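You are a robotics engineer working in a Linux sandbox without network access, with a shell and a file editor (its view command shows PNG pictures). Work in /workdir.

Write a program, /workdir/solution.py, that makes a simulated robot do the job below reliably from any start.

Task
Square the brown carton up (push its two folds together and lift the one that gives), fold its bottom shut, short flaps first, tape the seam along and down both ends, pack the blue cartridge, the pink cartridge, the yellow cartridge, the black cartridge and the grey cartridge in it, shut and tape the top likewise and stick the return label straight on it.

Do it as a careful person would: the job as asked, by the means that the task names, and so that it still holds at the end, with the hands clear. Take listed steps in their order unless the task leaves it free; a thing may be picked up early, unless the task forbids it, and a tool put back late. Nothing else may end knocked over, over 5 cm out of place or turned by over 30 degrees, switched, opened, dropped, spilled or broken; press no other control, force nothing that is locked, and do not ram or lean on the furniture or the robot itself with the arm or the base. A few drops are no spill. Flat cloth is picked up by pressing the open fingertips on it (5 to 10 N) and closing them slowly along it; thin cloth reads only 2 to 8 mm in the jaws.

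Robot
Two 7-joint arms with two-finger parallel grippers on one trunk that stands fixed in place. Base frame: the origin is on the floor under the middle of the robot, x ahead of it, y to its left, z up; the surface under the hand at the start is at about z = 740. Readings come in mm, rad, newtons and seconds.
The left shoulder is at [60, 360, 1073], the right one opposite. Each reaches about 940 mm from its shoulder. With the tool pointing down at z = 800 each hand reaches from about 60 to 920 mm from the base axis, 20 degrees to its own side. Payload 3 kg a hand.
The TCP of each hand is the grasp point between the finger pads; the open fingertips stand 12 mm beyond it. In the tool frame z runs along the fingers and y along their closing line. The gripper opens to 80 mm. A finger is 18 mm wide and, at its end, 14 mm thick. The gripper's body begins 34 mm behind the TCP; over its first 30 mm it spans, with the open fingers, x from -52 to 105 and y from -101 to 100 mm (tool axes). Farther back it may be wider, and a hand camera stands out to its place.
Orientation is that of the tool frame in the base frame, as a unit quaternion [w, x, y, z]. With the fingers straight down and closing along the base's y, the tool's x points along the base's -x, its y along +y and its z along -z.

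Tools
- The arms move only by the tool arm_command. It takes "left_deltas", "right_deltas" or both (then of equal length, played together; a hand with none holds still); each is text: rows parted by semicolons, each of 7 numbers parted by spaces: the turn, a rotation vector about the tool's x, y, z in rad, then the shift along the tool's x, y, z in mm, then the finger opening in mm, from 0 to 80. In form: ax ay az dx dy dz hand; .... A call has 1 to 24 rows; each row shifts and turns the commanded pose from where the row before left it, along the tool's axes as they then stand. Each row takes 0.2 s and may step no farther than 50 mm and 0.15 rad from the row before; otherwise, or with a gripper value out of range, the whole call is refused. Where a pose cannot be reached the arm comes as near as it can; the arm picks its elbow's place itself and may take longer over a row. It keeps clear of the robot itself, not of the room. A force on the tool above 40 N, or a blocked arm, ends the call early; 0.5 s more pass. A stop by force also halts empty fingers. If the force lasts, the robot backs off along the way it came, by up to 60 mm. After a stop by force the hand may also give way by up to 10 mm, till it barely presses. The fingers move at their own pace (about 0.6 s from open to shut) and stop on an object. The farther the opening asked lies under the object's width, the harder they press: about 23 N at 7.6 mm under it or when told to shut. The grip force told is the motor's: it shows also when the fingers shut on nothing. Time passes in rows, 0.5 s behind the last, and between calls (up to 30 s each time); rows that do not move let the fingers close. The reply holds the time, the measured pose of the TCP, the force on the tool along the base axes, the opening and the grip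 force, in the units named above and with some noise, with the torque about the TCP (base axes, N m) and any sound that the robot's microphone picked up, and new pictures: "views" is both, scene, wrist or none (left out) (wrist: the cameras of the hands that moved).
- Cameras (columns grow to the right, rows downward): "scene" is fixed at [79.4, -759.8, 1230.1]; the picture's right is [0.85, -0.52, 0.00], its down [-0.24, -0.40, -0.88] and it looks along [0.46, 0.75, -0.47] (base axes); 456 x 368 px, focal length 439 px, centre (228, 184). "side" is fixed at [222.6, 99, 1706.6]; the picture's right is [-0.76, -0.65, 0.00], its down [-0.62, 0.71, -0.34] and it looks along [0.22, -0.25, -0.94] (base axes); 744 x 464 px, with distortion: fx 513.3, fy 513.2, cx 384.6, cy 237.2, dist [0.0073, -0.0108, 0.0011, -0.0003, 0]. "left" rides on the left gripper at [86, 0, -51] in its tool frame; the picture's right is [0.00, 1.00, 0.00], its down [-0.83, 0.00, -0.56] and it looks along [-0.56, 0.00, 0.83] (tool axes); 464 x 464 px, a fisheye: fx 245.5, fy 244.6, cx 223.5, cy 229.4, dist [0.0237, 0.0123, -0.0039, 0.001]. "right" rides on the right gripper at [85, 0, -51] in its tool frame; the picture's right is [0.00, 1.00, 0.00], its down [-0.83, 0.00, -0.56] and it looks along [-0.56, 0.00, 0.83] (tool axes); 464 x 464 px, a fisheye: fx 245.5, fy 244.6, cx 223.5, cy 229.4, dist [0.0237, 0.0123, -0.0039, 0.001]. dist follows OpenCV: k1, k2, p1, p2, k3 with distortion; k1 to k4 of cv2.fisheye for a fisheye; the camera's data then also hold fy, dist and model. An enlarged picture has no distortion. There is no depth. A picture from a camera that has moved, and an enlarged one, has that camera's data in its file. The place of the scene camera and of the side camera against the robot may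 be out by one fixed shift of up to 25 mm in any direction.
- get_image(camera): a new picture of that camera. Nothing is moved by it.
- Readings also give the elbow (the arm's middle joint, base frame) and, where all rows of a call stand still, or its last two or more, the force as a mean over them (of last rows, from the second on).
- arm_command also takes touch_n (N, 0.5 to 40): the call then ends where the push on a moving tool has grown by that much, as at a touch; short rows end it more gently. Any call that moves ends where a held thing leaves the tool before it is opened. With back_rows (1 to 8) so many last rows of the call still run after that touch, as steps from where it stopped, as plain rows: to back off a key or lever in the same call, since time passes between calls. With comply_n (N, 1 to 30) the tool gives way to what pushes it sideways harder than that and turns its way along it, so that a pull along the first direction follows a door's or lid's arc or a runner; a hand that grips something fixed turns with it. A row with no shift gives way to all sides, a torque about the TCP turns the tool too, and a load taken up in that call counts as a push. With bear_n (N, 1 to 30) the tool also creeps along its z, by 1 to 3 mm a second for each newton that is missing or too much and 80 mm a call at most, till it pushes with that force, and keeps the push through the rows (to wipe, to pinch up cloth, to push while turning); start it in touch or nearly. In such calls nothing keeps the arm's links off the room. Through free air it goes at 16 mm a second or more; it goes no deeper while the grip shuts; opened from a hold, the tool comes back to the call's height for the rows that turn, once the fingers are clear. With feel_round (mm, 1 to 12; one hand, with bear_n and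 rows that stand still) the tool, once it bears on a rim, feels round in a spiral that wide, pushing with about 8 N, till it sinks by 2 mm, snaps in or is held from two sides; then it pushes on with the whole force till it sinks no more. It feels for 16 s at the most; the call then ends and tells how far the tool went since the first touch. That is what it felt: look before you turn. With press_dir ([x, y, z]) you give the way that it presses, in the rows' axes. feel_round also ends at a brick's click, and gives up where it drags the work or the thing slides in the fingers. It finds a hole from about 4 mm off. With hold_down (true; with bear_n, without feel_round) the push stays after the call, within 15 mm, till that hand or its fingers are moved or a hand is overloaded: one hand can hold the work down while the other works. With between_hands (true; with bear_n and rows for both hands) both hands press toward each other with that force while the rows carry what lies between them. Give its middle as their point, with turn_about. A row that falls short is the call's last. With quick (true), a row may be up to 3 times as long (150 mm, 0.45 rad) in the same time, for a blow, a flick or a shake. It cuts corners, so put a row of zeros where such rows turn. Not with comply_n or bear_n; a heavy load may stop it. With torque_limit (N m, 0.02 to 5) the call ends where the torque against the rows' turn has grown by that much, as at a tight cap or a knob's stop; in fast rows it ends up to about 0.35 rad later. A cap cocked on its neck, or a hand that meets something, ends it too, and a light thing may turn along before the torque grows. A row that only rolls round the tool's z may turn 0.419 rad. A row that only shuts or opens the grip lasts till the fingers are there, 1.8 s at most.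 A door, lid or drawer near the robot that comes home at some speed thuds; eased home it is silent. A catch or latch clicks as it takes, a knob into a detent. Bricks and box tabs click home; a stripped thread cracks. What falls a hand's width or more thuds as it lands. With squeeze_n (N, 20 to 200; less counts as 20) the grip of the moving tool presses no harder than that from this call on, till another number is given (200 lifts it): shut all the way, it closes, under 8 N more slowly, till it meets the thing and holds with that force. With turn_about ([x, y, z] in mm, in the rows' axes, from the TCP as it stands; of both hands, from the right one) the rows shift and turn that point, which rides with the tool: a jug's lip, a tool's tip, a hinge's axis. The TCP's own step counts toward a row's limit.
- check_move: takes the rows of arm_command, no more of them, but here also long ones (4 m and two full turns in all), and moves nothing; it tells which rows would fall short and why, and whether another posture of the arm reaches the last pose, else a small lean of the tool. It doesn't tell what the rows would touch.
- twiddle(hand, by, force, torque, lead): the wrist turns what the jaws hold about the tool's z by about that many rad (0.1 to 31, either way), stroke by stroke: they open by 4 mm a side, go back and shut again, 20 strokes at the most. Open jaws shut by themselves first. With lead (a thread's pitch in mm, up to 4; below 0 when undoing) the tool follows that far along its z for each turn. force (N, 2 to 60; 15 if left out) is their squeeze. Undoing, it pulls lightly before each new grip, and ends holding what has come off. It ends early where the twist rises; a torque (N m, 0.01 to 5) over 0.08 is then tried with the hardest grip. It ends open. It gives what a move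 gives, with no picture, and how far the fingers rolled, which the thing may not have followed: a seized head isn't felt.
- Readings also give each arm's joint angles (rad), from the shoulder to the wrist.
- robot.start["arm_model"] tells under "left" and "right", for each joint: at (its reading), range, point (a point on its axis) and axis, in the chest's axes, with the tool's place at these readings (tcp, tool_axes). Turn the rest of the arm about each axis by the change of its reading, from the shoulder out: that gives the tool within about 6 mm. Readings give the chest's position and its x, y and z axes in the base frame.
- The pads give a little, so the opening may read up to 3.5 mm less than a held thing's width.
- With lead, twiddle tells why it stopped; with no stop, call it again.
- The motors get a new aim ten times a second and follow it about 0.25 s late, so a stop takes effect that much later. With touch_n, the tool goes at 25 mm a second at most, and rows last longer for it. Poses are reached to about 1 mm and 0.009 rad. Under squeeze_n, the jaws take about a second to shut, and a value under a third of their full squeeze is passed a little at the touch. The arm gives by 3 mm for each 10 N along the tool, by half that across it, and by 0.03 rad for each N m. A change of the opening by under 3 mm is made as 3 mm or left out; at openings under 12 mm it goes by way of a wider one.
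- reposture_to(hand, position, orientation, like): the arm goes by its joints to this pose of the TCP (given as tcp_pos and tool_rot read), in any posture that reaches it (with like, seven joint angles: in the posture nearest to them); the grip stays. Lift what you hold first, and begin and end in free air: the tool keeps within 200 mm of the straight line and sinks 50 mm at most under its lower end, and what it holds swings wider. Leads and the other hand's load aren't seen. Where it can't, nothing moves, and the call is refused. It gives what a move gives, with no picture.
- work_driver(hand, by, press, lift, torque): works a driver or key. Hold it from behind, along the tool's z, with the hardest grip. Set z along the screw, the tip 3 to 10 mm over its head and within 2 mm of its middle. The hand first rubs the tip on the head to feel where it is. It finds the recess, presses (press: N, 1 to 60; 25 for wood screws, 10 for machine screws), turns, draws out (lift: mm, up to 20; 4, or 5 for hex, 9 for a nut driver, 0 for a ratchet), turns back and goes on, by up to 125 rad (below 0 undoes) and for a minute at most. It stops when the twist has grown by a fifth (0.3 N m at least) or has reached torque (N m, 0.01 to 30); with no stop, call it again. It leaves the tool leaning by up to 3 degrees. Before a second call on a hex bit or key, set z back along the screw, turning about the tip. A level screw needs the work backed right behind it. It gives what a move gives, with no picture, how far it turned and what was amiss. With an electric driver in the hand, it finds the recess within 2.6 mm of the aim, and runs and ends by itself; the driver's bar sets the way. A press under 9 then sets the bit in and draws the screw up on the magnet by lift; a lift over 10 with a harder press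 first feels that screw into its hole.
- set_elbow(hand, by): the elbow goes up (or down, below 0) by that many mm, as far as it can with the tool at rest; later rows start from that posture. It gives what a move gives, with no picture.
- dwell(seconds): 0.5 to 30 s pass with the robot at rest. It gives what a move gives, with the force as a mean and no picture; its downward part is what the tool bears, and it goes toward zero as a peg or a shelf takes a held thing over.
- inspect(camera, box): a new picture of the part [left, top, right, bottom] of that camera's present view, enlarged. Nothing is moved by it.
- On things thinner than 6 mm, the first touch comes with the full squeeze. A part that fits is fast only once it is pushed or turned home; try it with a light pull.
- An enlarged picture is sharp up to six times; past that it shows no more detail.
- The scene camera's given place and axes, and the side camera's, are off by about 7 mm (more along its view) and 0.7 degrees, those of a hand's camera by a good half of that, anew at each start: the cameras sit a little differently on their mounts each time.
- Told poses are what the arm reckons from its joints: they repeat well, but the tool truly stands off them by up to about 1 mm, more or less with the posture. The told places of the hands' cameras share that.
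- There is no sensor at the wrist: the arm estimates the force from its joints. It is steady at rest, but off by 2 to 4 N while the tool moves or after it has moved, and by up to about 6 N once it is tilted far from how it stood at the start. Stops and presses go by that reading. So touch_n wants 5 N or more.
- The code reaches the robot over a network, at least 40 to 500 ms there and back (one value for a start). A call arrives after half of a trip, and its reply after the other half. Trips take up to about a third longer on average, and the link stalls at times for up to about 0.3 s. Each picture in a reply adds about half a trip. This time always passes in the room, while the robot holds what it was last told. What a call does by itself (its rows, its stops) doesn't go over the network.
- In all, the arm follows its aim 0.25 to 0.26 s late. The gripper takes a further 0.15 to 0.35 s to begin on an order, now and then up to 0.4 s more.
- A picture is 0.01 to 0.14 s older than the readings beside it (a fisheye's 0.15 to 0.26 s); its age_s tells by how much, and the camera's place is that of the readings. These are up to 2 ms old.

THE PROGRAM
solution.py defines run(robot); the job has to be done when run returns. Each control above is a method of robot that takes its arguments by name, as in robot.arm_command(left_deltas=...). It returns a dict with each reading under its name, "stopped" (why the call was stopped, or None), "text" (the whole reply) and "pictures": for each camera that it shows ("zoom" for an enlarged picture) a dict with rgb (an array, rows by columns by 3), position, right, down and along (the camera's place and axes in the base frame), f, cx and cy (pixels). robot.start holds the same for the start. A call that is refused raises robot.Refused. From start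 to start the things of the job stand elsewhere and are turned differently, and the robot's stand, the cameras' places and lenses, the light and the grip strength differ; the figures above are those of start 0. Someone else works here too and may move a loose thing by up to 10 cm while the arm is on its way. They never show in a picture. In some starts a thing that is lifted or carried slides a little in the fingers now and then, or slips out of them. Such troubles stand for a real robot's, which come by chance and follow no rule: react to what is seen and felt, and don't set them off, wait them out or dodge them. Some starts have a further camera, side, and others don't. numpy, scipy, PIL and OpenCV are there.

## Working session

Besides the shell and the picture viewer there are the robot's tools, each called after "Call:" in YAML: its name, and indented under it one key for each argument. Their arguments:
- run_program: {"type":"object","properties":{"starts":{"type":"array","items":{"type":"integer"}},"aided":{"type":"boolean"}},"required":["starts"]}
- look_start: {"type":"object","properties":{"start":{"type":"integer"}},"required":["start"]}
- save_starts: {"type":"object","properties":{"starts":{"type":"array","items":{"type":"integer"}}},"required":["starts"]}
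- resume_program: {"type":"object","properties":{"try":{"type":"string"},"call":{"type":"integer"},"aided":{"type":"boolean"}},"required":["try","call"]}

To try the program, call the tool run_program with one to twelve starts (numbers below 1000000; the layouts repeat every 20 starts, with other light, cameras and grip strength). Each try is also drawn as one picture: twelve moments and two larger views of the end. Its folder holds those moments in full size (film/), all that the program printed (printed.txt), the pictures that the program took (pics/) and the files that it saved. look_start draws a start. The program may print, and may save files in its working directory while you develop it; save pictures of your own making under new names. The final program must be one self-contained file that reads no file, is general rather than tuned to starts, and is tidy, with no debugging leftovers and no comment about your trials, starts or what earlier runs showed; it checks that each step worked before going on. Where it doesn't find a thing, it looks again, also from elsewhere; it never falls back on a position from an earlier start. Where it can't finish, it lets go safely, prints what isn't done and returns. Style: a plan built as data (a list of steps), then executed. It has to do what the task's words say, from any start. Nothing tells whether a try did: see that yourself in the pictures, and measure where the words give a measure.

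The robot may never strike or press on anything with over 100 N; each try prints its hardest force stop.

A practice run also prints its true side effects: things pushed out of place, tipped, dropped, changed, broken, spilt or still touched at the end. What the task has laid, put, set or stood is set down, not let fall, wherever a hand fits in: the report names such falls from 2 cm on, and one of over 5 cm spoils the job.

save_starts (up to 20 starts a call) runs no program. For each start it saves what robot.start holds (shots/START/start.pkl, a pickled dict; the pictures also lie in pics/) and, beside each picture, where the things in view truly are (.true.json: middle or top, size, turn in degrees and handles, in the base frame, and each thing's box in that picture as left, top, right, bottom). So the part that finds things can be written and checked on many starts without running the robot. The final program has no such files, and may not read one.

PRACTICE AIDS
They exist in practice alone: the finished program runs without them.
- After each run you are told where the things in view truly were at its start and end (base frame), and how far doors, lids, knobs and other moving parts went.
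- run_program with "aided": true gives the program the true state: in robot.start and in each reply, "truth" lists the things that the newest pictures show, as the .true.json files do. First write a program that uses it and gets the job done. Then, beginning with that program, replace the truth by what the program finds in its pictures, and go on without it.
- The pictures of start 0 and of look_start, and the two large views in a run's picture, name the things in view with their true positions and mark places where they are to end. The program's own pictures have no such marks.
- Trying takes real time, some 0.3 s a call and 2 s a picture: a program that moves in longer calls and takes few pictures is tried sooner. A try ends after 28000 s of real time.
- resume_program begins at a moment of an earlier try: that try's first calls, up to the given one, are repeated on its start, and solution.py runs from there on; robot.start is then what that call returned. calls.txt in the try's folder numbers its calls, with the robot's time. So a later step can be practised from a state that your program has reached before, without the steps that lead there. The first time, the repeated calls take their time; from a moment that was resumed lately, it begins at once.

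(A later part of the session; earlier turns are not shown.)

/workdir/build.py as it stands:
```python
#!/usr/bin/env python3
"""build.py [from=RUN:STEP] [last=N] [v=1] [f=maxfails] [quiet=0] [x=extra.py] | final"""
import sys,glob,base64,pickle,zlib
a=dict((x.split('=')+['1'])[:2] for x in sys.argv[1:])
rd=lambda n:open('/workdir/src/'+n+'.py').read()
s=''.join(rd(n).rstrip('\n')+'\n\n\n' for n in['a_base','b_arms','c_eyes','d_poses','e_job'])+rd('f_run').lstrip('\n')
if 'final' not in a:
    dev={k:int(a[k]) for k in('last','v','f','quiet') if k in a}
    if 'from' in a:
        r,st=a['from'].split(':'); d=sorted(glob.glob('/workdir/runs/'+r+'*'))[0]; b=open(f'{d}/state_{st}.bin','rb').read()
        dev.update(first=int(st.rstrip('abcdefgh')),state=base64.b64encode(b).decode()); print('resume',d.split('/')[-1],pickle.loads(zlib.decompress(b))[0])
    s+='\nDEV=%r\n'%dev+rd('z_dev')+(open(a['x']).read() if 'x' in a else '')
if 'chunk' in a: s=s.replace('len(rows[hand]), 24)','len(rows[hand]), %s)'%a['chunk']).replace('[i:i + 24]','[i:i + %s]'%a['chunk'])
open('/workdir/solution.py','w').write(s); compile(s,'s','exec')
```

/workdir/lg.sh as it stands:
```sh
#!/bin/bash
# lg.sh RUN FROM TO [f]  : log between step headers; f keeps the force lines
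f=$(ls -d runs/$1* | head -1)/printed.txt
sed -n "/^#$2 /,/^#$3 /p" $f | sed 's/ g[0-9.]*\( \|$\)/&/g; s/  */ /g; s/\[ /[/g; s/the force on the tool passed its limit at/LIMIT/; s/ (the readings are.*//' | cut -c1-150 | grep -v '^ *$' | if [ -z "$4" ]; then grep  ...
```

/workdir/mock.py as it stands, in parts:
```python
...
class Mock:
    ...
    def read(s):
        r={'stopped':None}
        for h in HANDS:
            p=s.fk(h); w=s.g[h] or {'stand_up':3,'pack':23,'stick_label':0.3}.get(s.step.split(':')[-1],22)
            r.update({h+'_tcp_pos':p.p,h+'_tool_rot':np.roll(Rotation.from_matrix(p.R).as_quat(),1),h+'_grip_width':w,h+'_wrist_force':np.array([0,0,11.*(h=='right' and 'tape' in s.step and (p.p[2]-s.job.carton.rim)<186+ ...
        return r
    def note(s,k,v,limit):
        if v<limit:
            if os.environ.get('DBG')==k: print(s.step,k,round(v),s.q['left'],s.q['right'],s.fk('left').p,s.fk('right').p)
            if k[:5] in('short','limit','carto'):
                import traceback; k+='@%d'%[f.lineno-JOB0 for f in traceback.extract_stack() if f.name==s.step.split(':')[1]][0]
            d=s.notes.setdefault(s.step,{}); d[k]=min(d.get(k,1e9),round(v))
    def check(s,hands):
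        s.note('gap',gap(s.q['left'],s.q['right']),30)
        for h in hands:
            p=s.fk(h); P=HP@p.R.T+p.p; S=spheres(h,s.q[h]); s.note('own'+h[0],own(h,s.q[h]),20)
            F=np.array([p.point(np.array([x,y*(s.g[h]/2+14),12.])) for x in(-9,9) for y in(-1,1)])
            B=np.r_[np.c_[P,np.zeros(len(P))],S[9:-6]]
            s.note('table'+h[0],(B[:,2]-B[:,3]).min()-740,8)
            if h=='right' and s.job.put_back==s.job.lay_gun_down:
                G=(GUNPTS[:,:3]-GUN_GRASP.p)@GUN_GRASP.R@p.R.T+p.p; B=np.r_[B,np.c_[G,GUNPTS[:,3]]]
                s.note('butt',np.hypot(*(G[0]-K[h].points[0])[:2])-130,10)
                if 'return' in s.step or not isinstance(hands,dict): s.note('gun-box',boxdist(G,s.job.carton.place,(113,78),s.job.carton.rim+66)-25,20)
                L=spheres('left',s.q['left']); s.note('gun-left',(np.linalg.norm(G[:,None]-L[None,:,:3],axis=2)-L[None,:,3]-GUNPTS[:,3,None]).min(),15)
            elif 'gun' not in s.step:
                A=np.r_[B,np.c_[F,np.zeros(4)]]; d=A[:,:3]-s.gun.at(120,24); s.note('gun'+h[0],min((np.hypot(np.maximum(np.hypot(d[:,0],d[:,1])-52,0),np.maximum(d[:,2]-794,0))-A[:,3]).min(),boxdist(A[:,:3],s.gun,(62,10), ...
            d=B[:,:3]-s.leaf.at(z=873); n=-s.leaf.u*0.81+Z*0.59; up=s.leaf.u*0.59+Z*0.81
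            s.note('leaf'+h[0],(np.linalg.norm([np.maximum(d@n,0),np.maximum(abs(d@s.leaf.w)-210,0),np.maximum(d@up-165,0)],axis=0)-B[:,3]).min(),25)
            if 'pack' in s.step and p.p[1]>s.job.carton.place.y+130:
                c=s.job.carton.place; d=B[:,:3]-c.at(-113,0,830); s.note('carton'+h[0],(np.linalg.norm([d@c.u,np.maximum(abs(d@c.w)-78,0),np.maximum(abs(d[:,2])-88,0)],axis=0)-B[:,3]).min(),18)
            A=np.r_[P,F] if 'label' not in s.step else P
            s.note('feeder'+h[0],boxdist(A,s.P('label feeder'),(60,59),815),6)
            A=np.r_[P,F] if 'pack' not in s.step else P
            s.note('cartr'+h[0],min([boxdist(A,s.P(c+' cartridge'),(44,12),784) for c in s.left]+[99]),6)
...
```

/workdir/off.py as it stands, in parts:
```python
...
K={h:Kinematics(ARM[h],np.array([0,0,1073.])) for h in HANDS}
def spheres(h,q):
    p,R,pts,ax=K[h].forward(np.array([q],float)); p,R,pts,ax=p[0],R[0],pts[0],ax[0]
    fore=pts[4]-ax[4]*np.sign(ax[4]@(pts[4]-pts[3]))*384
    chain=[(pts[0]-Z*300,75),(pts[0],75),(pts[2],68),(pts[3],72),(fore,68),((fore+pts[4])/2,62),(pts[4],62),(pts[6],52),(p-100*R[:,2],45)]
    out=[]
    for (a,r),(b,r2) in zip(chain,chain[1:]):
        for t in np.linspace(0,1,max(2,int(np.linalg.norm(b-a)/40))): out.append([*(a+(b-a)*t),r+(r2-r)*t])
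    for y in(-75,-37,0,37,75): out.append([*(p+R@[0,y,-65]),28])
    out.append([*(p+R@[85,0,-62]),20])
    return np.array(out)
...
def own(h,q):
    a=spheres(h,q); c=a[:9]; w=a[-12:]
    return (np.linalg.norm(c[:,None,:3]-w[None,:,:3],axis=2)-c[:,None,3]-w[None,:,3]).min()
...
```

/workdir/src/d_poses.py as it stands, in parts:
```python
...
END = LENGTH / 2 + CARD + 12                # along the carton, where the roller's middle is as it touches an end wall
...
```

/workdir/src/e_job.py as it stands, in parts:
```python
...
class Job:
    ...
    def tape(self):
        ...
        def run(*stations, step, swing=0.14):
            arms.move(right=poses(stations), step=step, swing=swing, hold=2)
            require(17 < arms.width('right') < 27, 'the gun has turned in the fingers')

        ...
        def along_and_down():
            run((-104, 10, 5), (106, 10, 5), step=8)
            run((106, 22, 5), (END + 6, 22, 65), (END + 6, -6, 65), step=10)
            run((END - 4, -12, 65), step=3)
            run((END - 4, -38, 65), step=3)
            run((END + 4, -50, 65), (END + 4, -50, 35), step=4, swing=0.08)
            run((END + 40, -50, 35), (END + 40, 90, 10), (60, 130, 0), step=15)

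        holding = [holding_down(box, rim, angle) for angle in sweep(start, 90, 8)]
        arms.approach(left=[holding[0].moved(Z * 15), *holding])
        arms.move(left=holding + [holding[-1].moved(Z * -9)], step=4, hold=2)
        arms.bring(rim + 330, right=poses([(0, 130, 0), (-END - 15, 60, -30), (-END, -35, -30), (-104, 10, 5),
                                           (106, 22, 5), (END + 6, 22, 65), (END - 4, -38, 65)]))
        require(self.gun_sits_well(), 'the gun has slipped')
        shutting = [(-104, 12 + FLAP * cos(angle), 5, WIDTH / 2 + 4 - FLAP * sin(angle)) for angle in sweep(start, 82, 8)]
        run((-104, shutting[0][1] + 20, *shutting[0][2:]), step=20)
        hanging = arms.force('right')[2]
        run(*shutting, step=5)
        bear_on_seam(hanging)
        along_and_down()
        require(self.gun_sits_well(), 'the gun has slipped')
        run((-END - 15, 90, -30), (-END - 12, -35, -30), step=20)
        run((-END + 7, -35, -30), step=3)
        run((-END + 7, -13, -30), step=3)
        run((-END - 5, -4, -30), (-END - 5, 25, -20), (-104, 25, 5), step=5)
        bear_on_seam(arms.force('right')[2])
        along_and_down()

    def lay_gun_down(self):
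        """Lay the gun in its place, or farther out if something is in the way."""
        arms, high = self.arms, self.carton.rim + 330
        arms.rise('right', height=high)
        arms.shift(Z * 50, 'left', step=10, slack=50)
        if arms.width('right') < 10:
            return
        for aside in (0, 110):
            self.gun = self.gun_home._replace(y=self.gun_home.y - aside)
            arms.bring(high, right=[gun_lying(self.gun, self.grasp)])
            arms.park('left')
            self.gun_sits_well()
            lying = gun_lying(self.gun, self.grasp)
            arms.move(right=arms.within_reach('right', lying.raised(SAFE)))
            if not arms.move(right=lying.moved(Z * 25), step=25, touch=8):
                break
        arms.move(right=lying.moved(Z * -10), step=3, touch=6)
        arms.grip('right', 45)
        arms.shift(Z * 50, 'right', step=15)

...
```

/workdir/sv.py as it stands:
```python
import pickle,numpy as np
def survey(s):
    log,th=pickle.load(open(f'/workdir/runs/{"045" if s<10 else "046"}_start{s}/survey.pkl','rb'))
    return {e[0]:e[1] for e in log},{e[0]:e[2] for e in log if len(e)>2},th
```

```bash
cd /workdir; python3 - <<'E'
import re
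s=open('off.py').read()
s=s.replace("""    for y in(-75,-37,0,37,75): out""","""    for x,y in((22,0),(-22,0),(0,22),(0,-22)): out.append([*(p+R@[x,y,-270]),26])
    out.append([*(p+R@[0,0,-248]),45])
    for y in(-75,-37,0,37,75): out""").replace("w=a[-12:]","w=a[-17:]")
open('off.py','w').write(s)
s=open('src/e_job.py').read()
s=s.replace("""(0, 130, 0), (-END - 15, 60, -30), (-END, -35, -30), (-104, 10, 5),
                                           (106, 22, 5)""","""(0, 130, 0), (-END - 15, 60, *up), (-END, -35, *up), (-104, 10, 5),
                                           (106, 22, 5)""")
s=s.replace("""        run((-END - 15, 90, -30), (-END - 12, -35, -30), step=20)
        run((-END + 7, -35, -30), step=3)
        run((-END + 7, -13, -30), step=3)
        run((-END - 5, -4, -30), (-END - 5, 25, -20), (-104, 25, 5), step=5)
""","""        run((-END - 15, 90, *up), (-END - 12, -35, *up), step=20)
        run((-END + 8, -35, *up), step=3)
        run((-END + 8, -13, *up), step=3)
        run((-END - 6, -4, *up), (-END - 6, 35, *up), (-104, 35, 5), (-104, 25, 5), step=5)
""")
s=s.replace("""        holding = [holding_down""","""        up = -12, 0, 20         # banked toward the robot, the wrist keeps clear of what stands behind the carton
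        holding = [holding_down""")
open('src/e_job.py','w').write(s)
E
time python3 mock.py 2>&1 | cut -c1-420
```

```text
1 edge 249 spot 435 -327 gap 511 t250 FAIL 6:fold_long there is no way for the right hand 
    2 gunr=7 | 6 nor_gap=6
0 edge 246 spot 435 -229 gap 475 t1148  
    
2 edge 296 spot 435 -284 gap 460 t1153  
    24 limitr+4@409=5
3 edge 445 spot 580 -258 gap 504 t1172  
    7 nor_gap=4 gap=20 | 10 gap=17 | 12 gap=28 | 17 leafr=18 | 20 nor_gap=4 gap=19 | 23 gap=16 | 24 limitl-7@398=2
4 edge 348 spot 483 -231 gap 514 t1153  
    
5 edge 297 spot 435 -367 gap 502 t252 FAIL 6:fold_long there is no way for the right hand 
    6 nor_gap=6
6 edge 348 spot 483 -293 gap 454 t1175  
    19 nor_gap=4
7 edge 346 spot 481 -295 gap 442 t1176  
    2 gunr=7 | 11 gunr=3 | 17 leafr=24 | 19 nor_gap=4 | 24 limitl-7@398=2
8 edge 250 spot 435 -306 gap 480 t1178  
    1 box-edge=-17 | 2 gunr=7 | 19 nor_gap=4 leafr=24 | 24 limitr+4@409=5
9 edge 297 spot 435 -268 gap 474 t1151  
    17 leafl=17 | 24 limitr+4@409=5
11 edge 299 spot 435 -323 gap 480 t252 FAIL 6:fold_long there is no way for the right hand 
    1 box-tray=4 box-edge=-6 | 6 nor_gap=6
10 edge 252 spot 435 -286 gap 472 t1151  
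    24 limitr+4@409=5
12 edge 245 spot 435 -293 gap 497 t1175  
    2 gunr=7 | 13 cartonr@373=16 cartonr@374=16 cartonr@376=17 | 17 leafr=16 | 24 limitr+4@409=5
13 edge 247 spot 435 -173 gap 500 t1153  
    2 gunr=7
14 edge 349 spot 484 -264 gap 475 t1174  
    
15 edge 245 spot 435 -315 gap 501 t1179  
    2 gunr=7 | 6 nor_gap=4 | 19 nor_gap=4 | 24 limitr+4@409=5
16 edge 442 spot 577 -276 gap 482 t1172  
    7 nor_gap=4 gap=18 | 10 gap=13 | 12 gap=22 | 19 gap=25 | 20 nor_gap=4 gap=18 | 23 gap=12
17 edge 349 spot 484 -268 gap 475 t1175  
    
18 edge 297 spot 435 -256 gap 439 t1151  
    1 box-gun=7 | 2 gunr=5 | 24 limitr+4@409=6
19 edge 250 spot 435 -230 gap 473 t1149  
    
real	2m12.420s
user	4m14.275s
sys	0m0.295s
```

```bash
cd /workdir; python3 - <<'E'
s=open('off.py').read()
s=s.replace("def spheres(h,q):","def spheres(h,q,cap=False):")
s=s.replace("""    for x,y in((22,0),(-22,0),(0,22),(0,-22)): out.append([*(p+R@[x,y,-270]),26])
    out.append([*(p+R@[0,0,-248]),45])
""","""    if cap:
        for x,y in((22,0),(-22,0),(0,22),(0,-22)): out.append([*(p+R@[x,y,-270]),26])
        out.append([*(p+R@[0,0,-248]),45])
""").replace("w=a[-17:]","w=a[-12:]")
open('off.py','w').write(s)
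s=open('mock.py').read()
s=s.replace("S=spheres(h,s.q[h]); s.note('own'","S=spheres(h,s.q[h],True); s.note('own'").replace("-B[:,3]).min(),25)\n            if 'pack'","-B[:,3]).min(),int(os.environ.get('LEAF',25)))\n            if 'pack'")
open('mock.py','w').write(s)
E
LEAF=60 python3 mock.py 2>&1 | sed 's/ *gunr=7//; s/limitr+4@409=5//' | tr -d '\n' | sed 's/\([0-9]* edge\)/\n\1/g; s/  */ /g' | cut -c1-420
```

```text
0 edge 246 spot 435 -229 gap 475 t1148 
1 edge 249 spot 435 -327 gap 511 t1172 2 | 17 leafr=38 | 24 
2 edge 296 spot 435 -284 gap 460 t1150 19 leafr=54 | 24 
3 edge 445 spot 580 -258 gap 504 t1168 16 leafr=60 | 17 leafr=18 | 24 limitl-7@398=
24 edge 348 spot 483 -231 gap 514 t1151 17 leafl=
405 edge 297 spot 435 -367 gap 502 t1173 13 cartonr@373=16 cartonr@374=16 cartonr@376=
176 edge 348 spot 483 -293 gap 454 t1170 17 leafr=
357 edge 346 spot 481 -295 gap 442 t1171 2 | 11 gunr=3 | 17 leafr=24 | 24 limitl-7@398=
28 edge 250 spot 435 -306 gap 480 t1174 1 box-edge=-17 | 2 | 12 leafr=34 | 19 leafr=24 | 24 
9 edge 297 spot 435 -268 gap 474 t1149 16 leafl=56 | 17 leafl=17 | 24 
10 edge 252 spot 435 -286 gap 472 t1148 19 leafr=54 | 24 
11 edge 299 spot 435 -323 gap 480 t1174 1 box-tray=4 box-edge=-6 | 24 
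12 edge 245 spot 435 -293 gap 497 t1172 2 | 12 leafr=50 | 13 cartonr@373=16 cartonr@374=16 cartonr@376=17 | 16 leafr=57 | 17 leafr=16 | 19 leafr=42 | 24 
13 edge 247 spot 435 -173 gap 500 t1153 2 | 12 leafr=43 | 19 leafr=
3314 edge 349 spot 484 -264 gap 475 t1170 17 leafr=
5115 edge 245 spot 435 -315 gap 501 t1174 2 | 12 leafr=52 | 19 leafr=42 | 24 
16 edge 442 spot 577 -276 gap 482 t1169 17 leafr=
3117 edge 349 spot 484 -268 gap 475 t1171 
18 edge 297 spot 435 -256 gap 439 t1149 1 box-gun=7 | 2 gunr=5 | 24 limitr+4@409=
619 edge 250 spot 435 -230 gap 473 t1149 12 leafr=57 | 19 leafr=48
```

```bash
cd /workdir; sed -i 's/for aside in (0, 110):/for aside in (0, 55):/' src/e_job.py; ./build.py v=1 f=3
```

```text
(no output)
```

Call:
run_program:
  starts: [28,22,24,26]
  aided: true

```text
start 28: the program ran to its end; ended at 1361 s after 641 calls; force stops 1, the hardest at 40 N; side effects: none; picture: runs/085_start28/film.png
truly, at the start (base frame, mm): brown carton middle [465.0, -238.0, 742.0], turned -118.0 degrees; blue cartridge middle [440.0, -8.0, 764.0], turned -87.0 degrees; brown carton inside top [426.0, -217.0, 818.0], turned -118.0 degrees; pink cartridge middle [496.0, -7.0, 764.0], turned -92.0 degrees; yellow cartridge middle [552.0, -6.0, 764.0], turned -88.0 degrees; black cartridge middle [608.0, -4.0, 764.0], turned -86.0 degrees; grey cartridge middle [664.0, -3.0, 764.0], turned -91.0 degrees; return label middle [408.0, 146.0, 815.0], turned -94.0 degrees; label feeder middle [441.0, 144.0, 777.0], turned -94.0 degrees; brown carton back wall middle [395.0, -370.0, 751.0], turned to 178.0 degrees (shut 90.0, open 0.0); brown carton back top flap middle [473.0, -412.0, 751.0], turned to 0.0 degrees (shut 90.0, open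 0.0); brown carton front top flap middle [544.0, -279.0, 742.0], turned to 0.0 degrees (shut 90.0, open 0.0); brown carton left wall middle [482.0, -207.0, 748.0], turned to 2.0 degrees (shut 90.0, open 0.0); brown carton left top flap middle [557.0, -247.0, 748.0], turned to 0.0 degrees (shut 90.0, open 0.0); brown carton back bottom flap middle [316.0, -328.0, 751.0], turned to 0.0 degrees (shut 90.0, open 0.0); brown carton front bottom flap middle [387.0, -196.0, 742.0], turned to 0.0 degrees (shut 90.0, open 0.0)
truly, at the end (base frame, mm): brown carton middle [507.0, -331.0, 792.0], turned -111.0 degrees; blue cartridge middle [486.0, -329.0, 765.0], turned 70.0 degrees; brown carton inside top [435.0, -304.0, 748.0], turned -111.0 degrees; pink cartridge middle [463.0, -320.0, 765.0], turned 70.0 degrees; yellow cartridge middle [381.0, -289.0, 765.0], turned 69.0 degrees; black cartridge middle [403.0, -302.0, 766.0], turned 69.0 degrees; grey cartridge middle [432.0, -310.0, 765.0], turned 69.0 degrees; return label middle [396.0, -281.0, 845.0], turned 159.0 degrees; label feeder middle [441.0, 144.0, 777.0], turned -93.0 degrees; green tape gun middle [439.0, -622.0, 769.0], turned 10.0 degrees; brown carton right top flap middle [408.0, -373.0, 838.0], turned to 91.3 degrees (shut 90.0, open 0.0); brown carton right wall middle [394.0, -409.0, 792.0], turned to 89.0 degrees (shut 90.0, open 0.0); green two-by-four brick middle [551.0, 550.0, 752.0], turned 91.0 degrees; cartridge tray middle [552.0, -6.0, 747.0], turned -89.0 degrees; blue two-by-two brick middle [611.0, 533.0, 752.0], turned -92.0 degrees; brown carton front top flap middle [471.0, -317.0, 843.0], turned to 90.1 degrees (shut 90.0, open 0.0)
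truly, parts that move: brown carton back wall turns from 90 (shut) to 0 (open) degrees: 178 at the start, 45 to 178 on the way, 91 at the end; brown carton back top flap turns from 90 (shut) to 0 (open) degrees: 0 at the start, -139.9 to 90.4 on the way, 90.3 at the end; brown carton front top flap turns from 90 (shut) to 0 (open) degrees: 0 at the start, -140 to 90.4 on the way, 90.1 at the end; brown carton left wall turns from 90 (shut) to 0 (open) degrees: 2 at the start, 2 to 93.8 on the way, 89 at the end; brown carton left top flap turns from 90 (shut) to 0 (open) degrees: 0 at the start, 0 to 146.1 on the way, 90 at the end; brown carton back bottom flap turns from 90 (shut) to 0 (open) degrees: 0 at the start, -1.9 to 90.4 on the way, 90 at the end; brown carton front bottom flap turns from 90 (shut) to 0 (open) degrees: 0 at the start, 0 to 90.4 on the way, 90 at the end; brown carton right bottom flap turns from 90 (shut) to 0 (open) degrees: -0 at the start, -0 to 154.2 on the way, 89.7 at the end
 -70) err -486.5 -212.8 41.5
    628 label (391 265 -36) err -508.4 -200.0 74.5
    632 label (375 252 -54) err -489.8 -210.1 56.5
    636 label (364 262 -36) err -495.0 -224.6 74.5
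FAILED 636 [('stick_label', 1436), ('find', 890)]
the label does not stay in its place
                                                                                                                                                                                                                                                                                                                                                                                                                                                                                                                                                                                                                                                                                                                                                                                                                                                                                                                                                                                                                                                                                                                                                                                                                                                                                                                                                                                                                                                                                                                                                                                                                                                                                                                                                                                                                                                                                                                                                                                                                                                                                
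END t1360 [(16, 'stopped in row 5 (right hand): the held thing left'), (16, 'the fingers met something on their way down'), (24, 'stopped in row 13 (right hand): the force on the t'), (24, 'the label does not stay in its place')]

start 22: the program ran to its end; ended at 987 s after 484 calls; force stops 0; side effects: none; picture: runs/085_start22/film.png
truly, at the start (base frame, mm): brown carton middle [537.0, -193.0, 742.0], turned -105.0 degrees; blue cartridge middle [393.0, 30.0, 764.0], turned -92.0 degrees; brown carton inside top [494.0, -182.0, 818.0], turned -105.0 degrees; pink cartridge middle [449.0, 26.0, 764.0], turned -97.0 degrees; yellow cartridge middle [505.0, 22.0, 764.0], turned -93.0 degrees; black cartridge middle [560.0, 18.0, 764.0], turned -91.0 degrees; grey cartridge middle [616.0, 14.0, 764.0], turned -96.0 degrees; return label middle [484.0, 176.0, 815.0], turned -82.0 degrees; label feeder middle [517.0, 181.0, 777.0], turned -82.0 degrees; brown carton back wall middle [498.0, -338.0, 751.0], turned to 178.0 degrees (shut 90.0, open 0.0); brown carton left wall middle [546.0, -160.0, 748.0], turned to 2.0 degrees (shut 90.0, open 0.0); brown carton front top flap middle [623.0, -217.0, 742.0], turned to 0.0 degrees (shut 90.0, open 0.0); brown carton back top flap middle [583.0, -361.0, 751.0], turned to 0.0 degrees (shut 90.0, open 0.0); brown carton left top flap middle [628.0, -182.0, 748.0], turned to 0.0 degrees (shut 90.0, open 0.0); brown carton front bottom flap middle [451.0, -170.0, 742.0], turned to 0.0 degrees (shut 90.0, open 0.0); brown carton left bottom flap middle [464.0, -137.0, 748.0], turned to 0.0 degrees (shut 90.0, open 0.0)
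truly, at the end (base frame, mm): brown carton middle [508.0, -305.0, 792.0], turned -112.0 degrees; blue cartridge middle [491.0, -294.0, 766.0], turned -112.0 degrees; brown carton inside top [437.0, -276.0, 748.0], turned -112.0 degrees; pink cartridge middle [468.0, -286.0, 766.0], turned -112.0 degrees; yellow cartridge middle [409.0, -262.0, 766.0], turned -112.0 degrees; black cartridge middle [560.0, 18.0, 764.0], turned -91.0 degrees; grey cartridge middle [616.0, 14.0, 764.0], turned -96.0 degrees; return label middle [484.0, 176.0, 815.0], turned -82.0 degrees; label feeder middle [517.0, 181.0, 777.0], turned -82.0 degrees; cartridge tray middle [505.0, 22.0, 747.0], turned -94.0 degrees; brown carton left top flap middle [477.0, -175.0, 877.0], turned to 0.0 degrees (shut 90.0, open 0.0); brown carton left wall middle [477.0, -175.0, 792.0], turned to 87.5 degrees (shut 90.0, open 0.0); brown carton left bottom flap middle [465.0, -211.0, 746.0], turned to 89.9 degrees (shut 90.0, open 0.0); brown carton back top flap middle [328.0, -239.0, 848.0], turned to -83.2 degrees (shut 90.0, open 0.0); brown carton right top flap middle [395.0, -383.0, 877.0], turned to -0.0 degrees (shut 90.0, open 0.0); brown carton back wall middle [363.0, -254.0, 793.0], turned to 92.5 degrees (shut 90.0, open 0.0)
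truly, parts that move: brown carton back wall turns from 90 (shut) to 0 (open) degrees: 178 at the start, 45 to 178 on the way, 92.5 at the end; brown carton left wall turns from 90 (shut) to 0 (open) degrees: 2 at the start, 2 to 97 on the way, 87.5 at the end; brown carton front top flap turns from 90 (shut) to 0 (open) degrees: 0 at the start, -139.9 to 0.8 on the way, -83.4 at the end; brown carton back top flap turns from 90 (shut) to 0 (open) degrees: 0 at the start, -139.4 to 0.4 on the way, -83.2 at the end; brown carton left top flap turns from 90 (shut) to 0 (open) degrees: 0 at the start, 0 to 0 on the way, 0 at the end; brown carton front bottom flap turns from 90 (shut) to 0 (open) degrees: 0 at the start, 0 to 90.3 on the way, 90.2 at the end; brown carton left bottom flap turns from 90 (shut) to 0 (open) degrees: 0 at the start, 0 to 149 on the way, 89.9 at the end; brown carton back bottom flap turns from 90 (shut) to 0 (open) degrees: 0 at the start, -2.1 to 90.3 on the way, 89.9 at the end
0.0, 18.0, 764.0])
    476 black (220 198 -16) err -171.8 -343.0 74.5
    480 black NOT FOUND ([560.0, 18.0, 764.0])
    484 black NOT FOUND ([560.0, 18.0, 764.0])
FAILED 484 [('pack', 1410), ('find_cartridge', 1091)]
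the black cartridge does not stay in its place
                                                                                                                                                                                                                                                                                                                                                                                                                                                                                                                                                                                                                                                                                                                                                                                                                                                                                                                                                                                                                                                                                                                                                                                                                                                                                                                                                                                                                                                                                                                                                                                                                                                                                                                                                                                                                                                                                                                                                                                                                                                                                
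END t986 [(16, 'the black cartridge does not stay in its place'), (16, 'the black cartridge does not stay in its place'), (16, 'the black cartridge does not stay in its place'), (16, 'the black cartridge does not stay in its place')]

start 24: the program ran to its end; ended at 860 s after 414 calls; force stops 0; side effects: pink cartridge was let fall 2 cm into its place; yellow cartridge was let fall 3 cm into its place; picture: runs/085_start24/film.png
truly, at the start (base frame, mm): brown carton middle [569.0, -168.0, 742.0], turned -92.0 degrees; blue cartridge middle [461.0, 77.0, 764.0], turned -91.0 degrees; brown carton inside top [524.0, -167.0, 818.0], turned -92.0 degrees; pink cartridge middle [516.0, 75.0, 764.0], turned -96.0 degrees; yellow cartridge middle [572.0, 72.0, 764.0], turned -92.0 degrees; black cartridge middle [628.0, 70.0, 764.0], turned -90.0 degrees; grey cartridge middle [684.0, 67.0, 764.0], turned -95.0 degrees; return label middle [536.0, 235.0, 815.0], turned -96.0 degrees; label feeder middle [569.0, 231.0, 777.0], turned -96.0 degrees; brown carton back wall middle [563.0, -318.0, 751.0], turned to 178.0 degrees (shut 90.0, open 0.0); brown carton back bottom flap middle [474.0, -315.0, 751.0], turned to 0.0 degrees (shut 90.0, open 0.0); cartridge tray middle [572.0, 72.0, 747.0], turned -93.0 degrees; brown carton front bottom flap middle [480.0, -165.0, 742.0], turned to 0.0 degrees (shut 90.0, open 0.0); brown carton left wall middle [570.0, -133.0, 748.0], turned to 2.0 degrees (shut 90.0, open 0.0); brown carton left bottom flap middle [485.0, -130.0, 748.0], turned to 0.0 degrees (shut 90.0, open 0.0); brown carton right wall middle [562.0, -353.0, 744.0], turned to 2.0 degrees (shut 90.0, open 0.0)
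truly, at the end (base frame, mm): brown carton middle [551.0, -243.0, 792.0], turned -106.0 degrees; blue cartridge middle [530.0, -233.0, 766.0], turned -109.0 degrees; brown carton inside top [477.0, -221.0, 748.0], turned -106.0 degrees; pink cartridge middle [508.0, -226.0, 766.0], turned -109.0 degrees; yellow cartridge middle [568.0, 46.0, 788.0], turned -48.0 degrees; black cartridge middle [629.0, 70.0, 764.0], turned -89.0 degrees; grey cartridge middle [684.0, 67.0, 764.0], turned -95.0 degrees; return label middle [536.0, 235.0, 815.0], turned -96.0 degrees; cartridge tray middle [572.0, 72.0, 747.0], turned -93.0 degrees; label feeder middle [569.0, 231.0, 777.0], turned -96.0 degrees; brown carton left top flap middle [508.0, -117.0, 878.0], turned to 0.0 degrees (shut 90.0, open 0.0); brown carton left wall middle [508.0, -117.0, 793.0], turned to 87.5 degrees (shut 90.0, open 0.0); brown carton left bottom flap middle [499.0, -154.0, 746.0], turned to 89.9 degrees (shut 90.0, open 0.0); brown carton front top flap middle [588.0, -253.0, 850.0], turned to -79.6 degrees (shut 90.0, open 0.0); carton leaflet middle [911.0, -192.0, 873.0], turned -70.0 degrees; brown carton front bottom flap middle [514.0, -232.0, 742.0], turned to 90.2 degrees (shut 90.0, open 0.0)
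truly, parts that move: brown carton back wall turns from 90 (shut) to 0 (open) degrees: 178 at the start, 45.4 to 178 on the way, 92.5 at the end; brown carton back bottom flap turns from 90 (shut) to 0 (open) degrees: 0 at the start, -2.1 to 90.2 on the way, 89.7 at the end; brown carton front bottom flap turns from 90 (shut) to 0 (open) degrees: 0 at the start, 0 to 90.3 on the way, 90.2 at the end; brown carton left wall turns from 90 (shut) to 0 (open) degrees: 2 at the start, 2 to 134.6 on the way, 87.5 at the end; brown carton left bottom flap turns from 90 (shut) to 0 (open) degrees: 0 at the start, 0 to 148.1 on the way, 89.9 at the end; brown carton right wall turns from 90 (shut) to 0 (open) degrees: 2 at the start, 2 to 134.6 on the way, 87.5 at the end; brown carton right bottom flap turns from 90 (shut) to 0 (open) degrees: -0 at the start, -0 to 149.4 on the way, 89.9 at the end; brown carton back top flap turns from 90 (shut) to 0 (open) degrees: 0 at the start, -146.5 to 0.3 on the way, -87.3 at the end
0, 46.0, 788.0])
    406 yellow (570 38 -94) err 8.7 -3.8 -46.5
    410 yellow NOT FOUND ([568.0, 46.0, 788.0])
    414 yellow NOT FOUND ([568.0, 46.0, 788.0])
FAILED 414 [('pack', 1410), ('find_cartridge', 1091)]
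the yellow cartridge does not stay in its place
                                                                                                                                                                                                                                                                                                                                                                                                                                                                                                                                                                                                                                                                                                                                                                                                                                                                                                                                                                                                                                                                                                                                                                                                                                                                                                                                                                                                                                                                                                                                                                                                                                                                                                                                                                                                                                                                                                                                                                                                                                                                                
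END t859 [(15, 'stopped in row 4 (left hand): the held thing left '), (15, 'the fingers met something on their way down'), (15, 'the yellow cartridge does not stay in its place'), (15, 'the yellow cartridge does not stay in its place')]

start 26: the program ran to its end; ended at 1515 s after 738 calls; force stops 3, the hardest at 40 N; side effects: return label is still touched; picture: runs/085_start26/film.png
truly, at the start (base frame, mm): brown carton middle [520.0, -194.0, 742.0], turned -80.0 degrees; blue cartridge middle [448.0, 23.0, 764.0], turned -93.0 degrees; brown carton inside top [476.0, -202.0, 818.0], turned -80.0 degrees; pink cartridge middle [504.0, 18.0, 764.0], turned -98.0 degrees; yellow cartridge middle [559.0, 14.0, 764.0], turned -94.0 degrees; black cartridge middle [615.0, 9.0, 764.0], turned -92.0 degrees; grey cartridge middle [671.0, 4.0, 764.0], turned -97.0 degrees; return label middle [558.0, 213.0, 815.0], turned -114.0 degrees; label feeder middle [588.0, 200.0, 777.0], turned -114.0 degrees; brown carton left wall middle [514.0, -160.0, 748.0], turned to 2.0 degrees (shut 90.0, open 0.0); brown carton left bottom flap middle [430.0, -174.0, 748.0], turned to 0.0 degrees (shut 90.0, open 0.0); brown carton front bottom flap middle [432.0, -209.0, 742.0], turned to 0.0 degrees (shut 90.0, open 0.0); brown carton back wall middle [545.0, -342.0, 751.0], turned to 178.0 degrees (shut 90.0, open 0.0); brown carton back bottom flap middle [458.0, -357.0, 751.0], turned to 0.0 degrees (shut 90.0, open 0.0); brown carton left top flap middle [598.0, -145.0, 748.0], turned to 0.0 degrees (shut 90.0, open 0.0); brown carton front top flap middle [607.0, -179.0, 742.0], turned to 0.0 degrees (shut 90.0, open 0.0)
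truly, at the end (base frame, mm): blue cartridge middle [532.0, -312.0, 766.0], turned 71.0 degrees; brown carton inside top [481.0, -287.0, 748.0], turned -109.0 degrees; pink cartridge middle [508.0, -305.0, 766.0], turned 71.0 degrees; yellow cartridge middle [424.0, -277.0, 765.0], turned 70.0 degrees; black cartridge middle [448.0, -284.0, 765.0], turned 70.0 degrees; grey cartridge middle [478.0, -296.0, 766.0], turned 72.0 degrees; return label middle [444.0, -269.0, 845.0], turned 161.0 degrees; brown carton back top flap middle [443.0, -279.0, 843.0], turned to 90.3 degrees (shut 90.0, open 0.0); brown carton right top flap middle [456.0, -359.0, 839.0], turned to 90.0 degrees (shut 90.0, open 0.0); brown carton back wall middle [407.0, -267.0, 792.0], turned to 92.0 degrees (shut 90.0, open 0.0); brown carton front top flap middle [518.0, -300.0, 843.0], turned to 90.0 degrees (shut 90.0, open 0.0); brown carton right wall middle [444.0, -395.0, 792.0], turned to 88.0 degrees (shut 90.0, open 0.0); brown carton left top flap middle [505.0, -220.0, 839.0], turned to 89.9 degrees (shut 90.0, open 0.0); brown carton back bottom flap middle [443.0, -279.0, 742.0], turned to 90.0 degrees (shut 90.0, open 0.0); brown carton front bottom flap middle [518.0, -300.0, 742.0], turned to 90.0 degrees (shut 90.0, open 0.0); brown carton left bottom flap middle [505.0, -220.0, 745.0], turned to 89.7 degrees (shut 90.0, open 0.0)
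truly, parts that move: brown carton left wall turns from 90 (shut) to 0 (open) degrees: 2 at the start, 2 to 135 on the way, 88 at the end; brown carton left bottom flap turns from 90 (shut) to 0 (open) degrees: 0 at the start, 0 to 147.2 on the way, 89.7 at the end; brown carton front bottom flap turns from 90 (shut) to 0 (open) degrees: 0 at the start, 0 to 90.3 on the way, 90 at the end; brown carton back wall turns from 90 (shut) to 0 (open) degrees: 178 at the start, 45 to 178 on the way, 92 at the end; brown carton back bottom flap turns from 90 (shut) to 0 (open) degrees: 0 at the start, -2 to 90.3 on the way, 90 at the end; brown carton left top flap turns from 90 (shut) to 0 (open) degrees: 0 at the start, 0 to 147.6 on the way, 89.9 at the end; brown carton front top flap turns from 90 (shut) to 0 (open) degrees: 0 at the start, -140.8 to 90.3 on the way, 90 at the end; brown carton right wall turns from 90 (shut) to 0 (open) degrees: 2 at the start, 2 to 135 on the way, 88 at the end
40 N (the readings are from after the
FAILED 733 [('stick_label', 1453), ('move', 280)]
stopped in row 4 (right hand): the force on the tool passed its limit at 40 N (the readings are from after the stop); the commanded pose is now the measured one
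                                                                                                                                                                                                                                                                                                                                                                                                                                                                                                                                                                                                                                                                                                                                                                                                                                                                                                                                                                                                                                                                                                                                                                                                                                                                                                                                                                                                                                                                                                                                                                                                                                                                                                                                                                                                                                                                                                                                                                                                                                                                                
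END t1514 [(9, 'stopped in row 6 (right hand): the held thing left'), (24, 'stopped in row 4 (right hand): the force on the to'), (24, 'stopped in row 4 (right hand): the force on the to'), (24, 'stopped in row 4 (right hand): the force on the to')]
```

```bash
cd /workdir; ./lg.sh 085_start28 15 18 f | cut -c1-140; echo; ./lg.sh 085_start28 23 25 f | head -50
```

```text
#15 pack @323 t693
 refused 324 reposture_to left [476. -164. 1199.] it found no way there; nothing moved
 325 r [402 -442 1200] F[3 3 0] g79.8 
 327 l [477 -163 1200] F[1 0 0] g79.8 r [402 -442 1200] F[2 3 3] g79.8 
 329 carton 0.58 (439 -303 -111) s91 L-86 -87 S1 2 err -0.1 1.0 -0.1 | wall 89 -83 -83 0 -0
 332 r [553 -39 891] F[1 3 3] g79.8 
 333 yellow (552 -3 -87) err -0.7 0.1 1.0
 342 r [414 -286 815] F[1 3 3] g23.4 
 343 r [414 -286 815] F[1 3 3] g33.4 
 348 contents 58
#16 pack @348 t743
 refused 349 reposture_to left [476. -164. 1199.] it found no way there; nothing moved
 354 carton 0.59 (439 -303 -111) s91 L-86 -87 S1 2 err -0.4 1.0 -0.1 | wall 89 -83 -83 0 -0
 358 black (610 -3 -86) err 1.2 2.2 0.5
 362 r [613 -38 830] F[0 0 1] g0.0 stopped in row 5 (right hand): the held thing left the tool; the commanded pose is now the measured one
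FAILED 362 [('pack', 1422), ('shift', 299)]
Could not pack the black cartridge: stopped in row 5 (right hand): the held thing left the tool; the commanded pose is now the measured one
#16 pack @365 t778
 370 carton 0.59 (439 -303 -111) s91 L-86 -86 S2 2 err -0.5 0.9 -0.2 | wall 89 -83 -83 0 -0
 374 black (614 -6 -86) err 1.5 2.3 0.5
FAILED 376 [('pack', 1419), ('require', 48)]
Could not pack the black cartridge: the fingers met something on their way down
#16 pack @378 t808
 383 carton 0.59 (439 -303 -111) s91 L-86 -86 S1 2 err -0.3 1.2 -0.1 | wall 89 -83 -83 0 -0
 387 black (614 -7 -87) err 2.3 2.2 -1.0
 393 r [443 -297 1070] F[2 4 2] g23.4 
 402 contents 56
#17 pack @402 t857
 refused 403 reposture_to left [476. -164. 1199.] it found no way there; nothing moved
 404 r [402 -442 1200] F[3 3 0] g79.7 
 408 carton 0.59 (439 -303 -111) s91 L-86 -86 S1 2 err -0.5 0.8 -0.1 | wall 89 -83 -83 0 -0
 412 grey (665 -2 -92) err 1.2 0.5 -0.5
 427 contents 79
#18 fold_short @427 t905

#23 check_tape @542 t1187
 548 carton 0.65 (439 -330 -141) s89 L90 100 S90 90 err -2.2 -0.1 0.4 | wall 89 90 90 91 91
 552 l [381 -260 825] F[-7 9 1] g59.8 r [496 -400 827] F[9 -4 0] g60.0 
 553 l [350 -272 825] F[-7 4 1] g59.8 r [519 -337 828] F[7 -2 -1] g59.9 
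 560 carton 0.62 (435 -304 -111) s91 L90 100 S90 90 err -1.3 0.4 0.1 | wall 89 90 90 90 91
 561 l [507 -116 1070] F[-2 2 4] g79.8 
 565 tape 8 7 8 8 8 9 9 9 9 9 10 10 10 9 6 5
#24 stick_label @565 t1228
 571 label (409 146 -4) err 1.0 0.2 0.5
 575 label (408 147 -4) err 0.5 0.7 0.5
 580 l [365 149 837] F[-3 2 21] g4.6 
 584 l [404 -262 950] F[-1 3 5] g0.2 
 585 l [411 -242 870] F[-2 3 10] g0.2 
 586 l [411 -242 870] F[-2 3 10] g0.2 
 589 r [384 -314 860] F[-2 1 13] g30.5 
 590 l [412 -241 870] F[0 2 4] g8.4 
 591 l [426 -206 896] F[0 4 2] g8.4 
 592 l [454 -131 1055] F[-1 3 4] g8.4 
 594 r [389 -299 861] F[1 1 2] g10.2 stopped in row 13 (right hand): LIMIT 40 N
FAILED 594 [('stick_label', 1453), ('move', 280)]
Could not stick the label on: stopped in row 13 (right hand): LIMIT 40 N
 595 l [454 -132 1055] F[-1 3 4] g22.4 
#24 stick_label @599 t1310
 604 carton 0.51 (436 -304 -111) s91 L90 100 S90 90 err -0.9 1.2 0.0 | wall 89 90 90 90 91
 608 label (373 211 -50) err -451.0 -197.5 60.5
 612 label (403 244 -62) err -493.0 -181.7 48.5
 616 label (377 263 -34) err -501.4 -212.6 77.5
 620 label (354 256 -36) err -486.0 -231.9 75.5
 624 label (372 249 -70) err -486.5 -212.8 41.5
 628 label (391 265 -36) err -508.4 -200.0 74.5
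 632 label (375 252 -54) err -489.8 -210.1 56.5
 636 label (364 262 -36) err -495.0 -224.6 74.5
FAILED 636 [('stick_label', 1436), ('find', 890)]
the label does not stay in its place
END t1360 [(16, 'stopped in row 5 (right hand): the held thing left'), (16, 'the fingers met something on their way down'), (24, 'stopped in row 13 (r
```

```bash
cd /workdir; ./lg.sh 085_start24 14 16 f | head -40; echo; ./lg.sh 085_start22 15 17 | head -24; grep -h 'contents\|tape [0-9]' runs/085*/printed.txt
```

```text
#14 pack @278 t628
 284 carton 0.64 (475 -221 -107) s93 L-87 -82 S1 1 err -0.9 0.9 -0.5 | wall 88 -80 -88 0 -0
 288 pink (516 77 -96) err -0.4 -0.3 0.0
 303 contents 37
#15 pack @303 t672
 309 carton 0.64 (478 -224 -106) s93 L-87 -82 S1 1 err -0.9 1.2 -0.2 | wall 88 -80 -87 0 -0
 313 yellow (572 75 -92) err -1.2 -0.1 0.5
 318 l [571 41 931] F[-1 0 1] g0.0 stopped in row 4 (left hand): the held thing left the tool; the commanded pose is now the measured one
FAILED 318 [('pack', 1423), ('approach', 367)]
Could not pack the yellow cartridge: stopped in row 4 (left hand): the held thing left the tool; the commanded pose is now the measured one
#15 pack @321 t702
 326 carton 0.65 (478 -224 -106) s93 L-87 -82 S1 1 err -1.0 1.0 -0.2 | wall 88 -80 -87 0 -0
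 330 yellow (597 41 -10) err -22.0 17.0 -35.5
 334 yellow (594 52 -18) err -24.5 5.7 -43.0
FAILED 336 [('pack', 1419), ('require', 48)]
Could not pack the yellow cartridge: the fingers met something on their way down
#15 pack @338 t733
 343 carton 0.65 (478 -224 -106) s93 L-87 -82 S1 1 err -0.9 1.0 -0.2 | wall 88 -80 -87 0 -0
 347 yellow (568 23 -94) err 19.2 -15.4 -46.5
 351 yellow NOT FOUND ([568.0, 46.0, 788.0])
 355 yellow (571 60 -96) err -6.7 11.5 -48.0
 359 yellow NOT FOUND ([568.0, 46.0, 788.0])
 363 yellow (570 39 -93) err 8.2 -3.2 -45.0
 367 yellow NOT FOUND ([568.0, 46.0, 788.0])
 371 yellow (582 47 -9) err 11.0 11.0 39.0
 375 yellow (599 54 -10) err 16.9 28.3 37.5
FAILED 375 [('pack', 1410), ('find_cartridge', 1091)]
Could not pack the yellow cartridge: the yellow cartridge does not stay in its place
#15 pack @377 t797
 382 carton 0.65 (478 -224 -106) s93 L-87 -82 S1 1 err -0.9 1.0 -0.1 | wall 88 -80 -87 0 -0
 386 yellow (571 32 -74) err 14.6 -7.3 -25.5
 390 yellow (575 71 -92) err -11.9 21.6 -43.5
 394 yellow NOT FOUND ([568.0, 46.0, 788.0])
 398 yellow (600 80 -178) err -2.3 46.4 49.5
 402 yellow NOT FOUND ([568.0, 46.0, 788.0])
 406 yellow (570 38 -94) err 8.7 -3.8 -46.5
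 410 yellow NOT FOUND ([568.0, 46.0, 788.0])
 414 yellow NOT FOUND ([568.0, 46.0, 788.0])
FAILED 414 [('pack', 1410), ('find_cartridge', 1091)]
the yellow cartridge does not stay in its place

#15 pack @304 t688
 310 carton 0.60 (436 -279 -112) s93 L-86 -85 S0 3 err -1.0 0.0 0.1 | wall 88 -84 -83 0 -0
 314 yellow (505 26 -93) err -2.1 -0.1 0.0
 329 contents 60
#16 pack @329 t732
 335 carton 0.59 (436 -279 -112) s93 L-86 -85 S1 3 err -0.8 0.0 0.1 | wall 88 -83 -83 0 -0
 339 black (250 68 -12) err -42.8 -311.0 79.0
 343 black (204 53 -98) err -27.2 -356.8 -6.5
 347 black NOT FOUND ([560.0, 18.0, 764.0])
 351 black (221 30 -27) err -3.7 -339.6 64.0
 355 black NOT FOUND ([560.0, 18.0, 764.0])
 359 black (177 285 -62) err -257.9 -387.2 29.5
 363 black NOT FOUND ([560.0, 18.0, 764.0])
 367 black (265 50 -128) err -24.5 -295.4 -36.5
FAILED 367 [('pack', 1410), ('find_cartridge', 1091)]
Could not pack the black cartridge: the black cartridge does not stay in its place
#16 pack @369 t797
 374 carton 0.59 (436 -279 -112) s93 L-86 -86 S2 3 err -0.9 -0.0 0.1 | wall 88 -83 -83 0 -0
 378 black (247 74 -12) err -48.7 -313.7 79.0
 382 black (203 57 -98) err -30.7 -357.5 -6.5
 386 black NOT FOUND ([560.0, 18.0, 764.0])
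 390 black (221 30 -24) err -4.4 -339.3 67.0
 394 black NOT FOUND ([560.0, 18.0, 764.0])
 398 black (220 197 -18) err -171.1 -343.2 73.0
    233 tape 10 12 12 12 11 11 11 10 11 10 11 11 10 9 7 7
    279 contents 27
    304 contents 37
    329 contents 60
    232 tape 14 13 13 13 13 13 13 12 12 11 11 11 9 8 7 7
    278 contents 27
    303 contents 37
    320 tape 10 11 11 10 9 10 10 10 10 10 11 10 8 9 8 8
    366 contents 28
    391 contents 39
    416 contents 62
    441 contents 69
    466 contents 96
    602 tape 9 7 9 9 10 10 11 10 10 10 10 11 9 7 7 7
    252 tape 12 11 10 8 8 8 9 9 9 9 9 9 10 9 7 7
    298 contents 27
    323 contents 36
    348 contents 58
    402 contents 56
    427 contents 79
    565 tape 8 7 8 8 8 9 9 9 9 9 10 10 10 9 6 5
```

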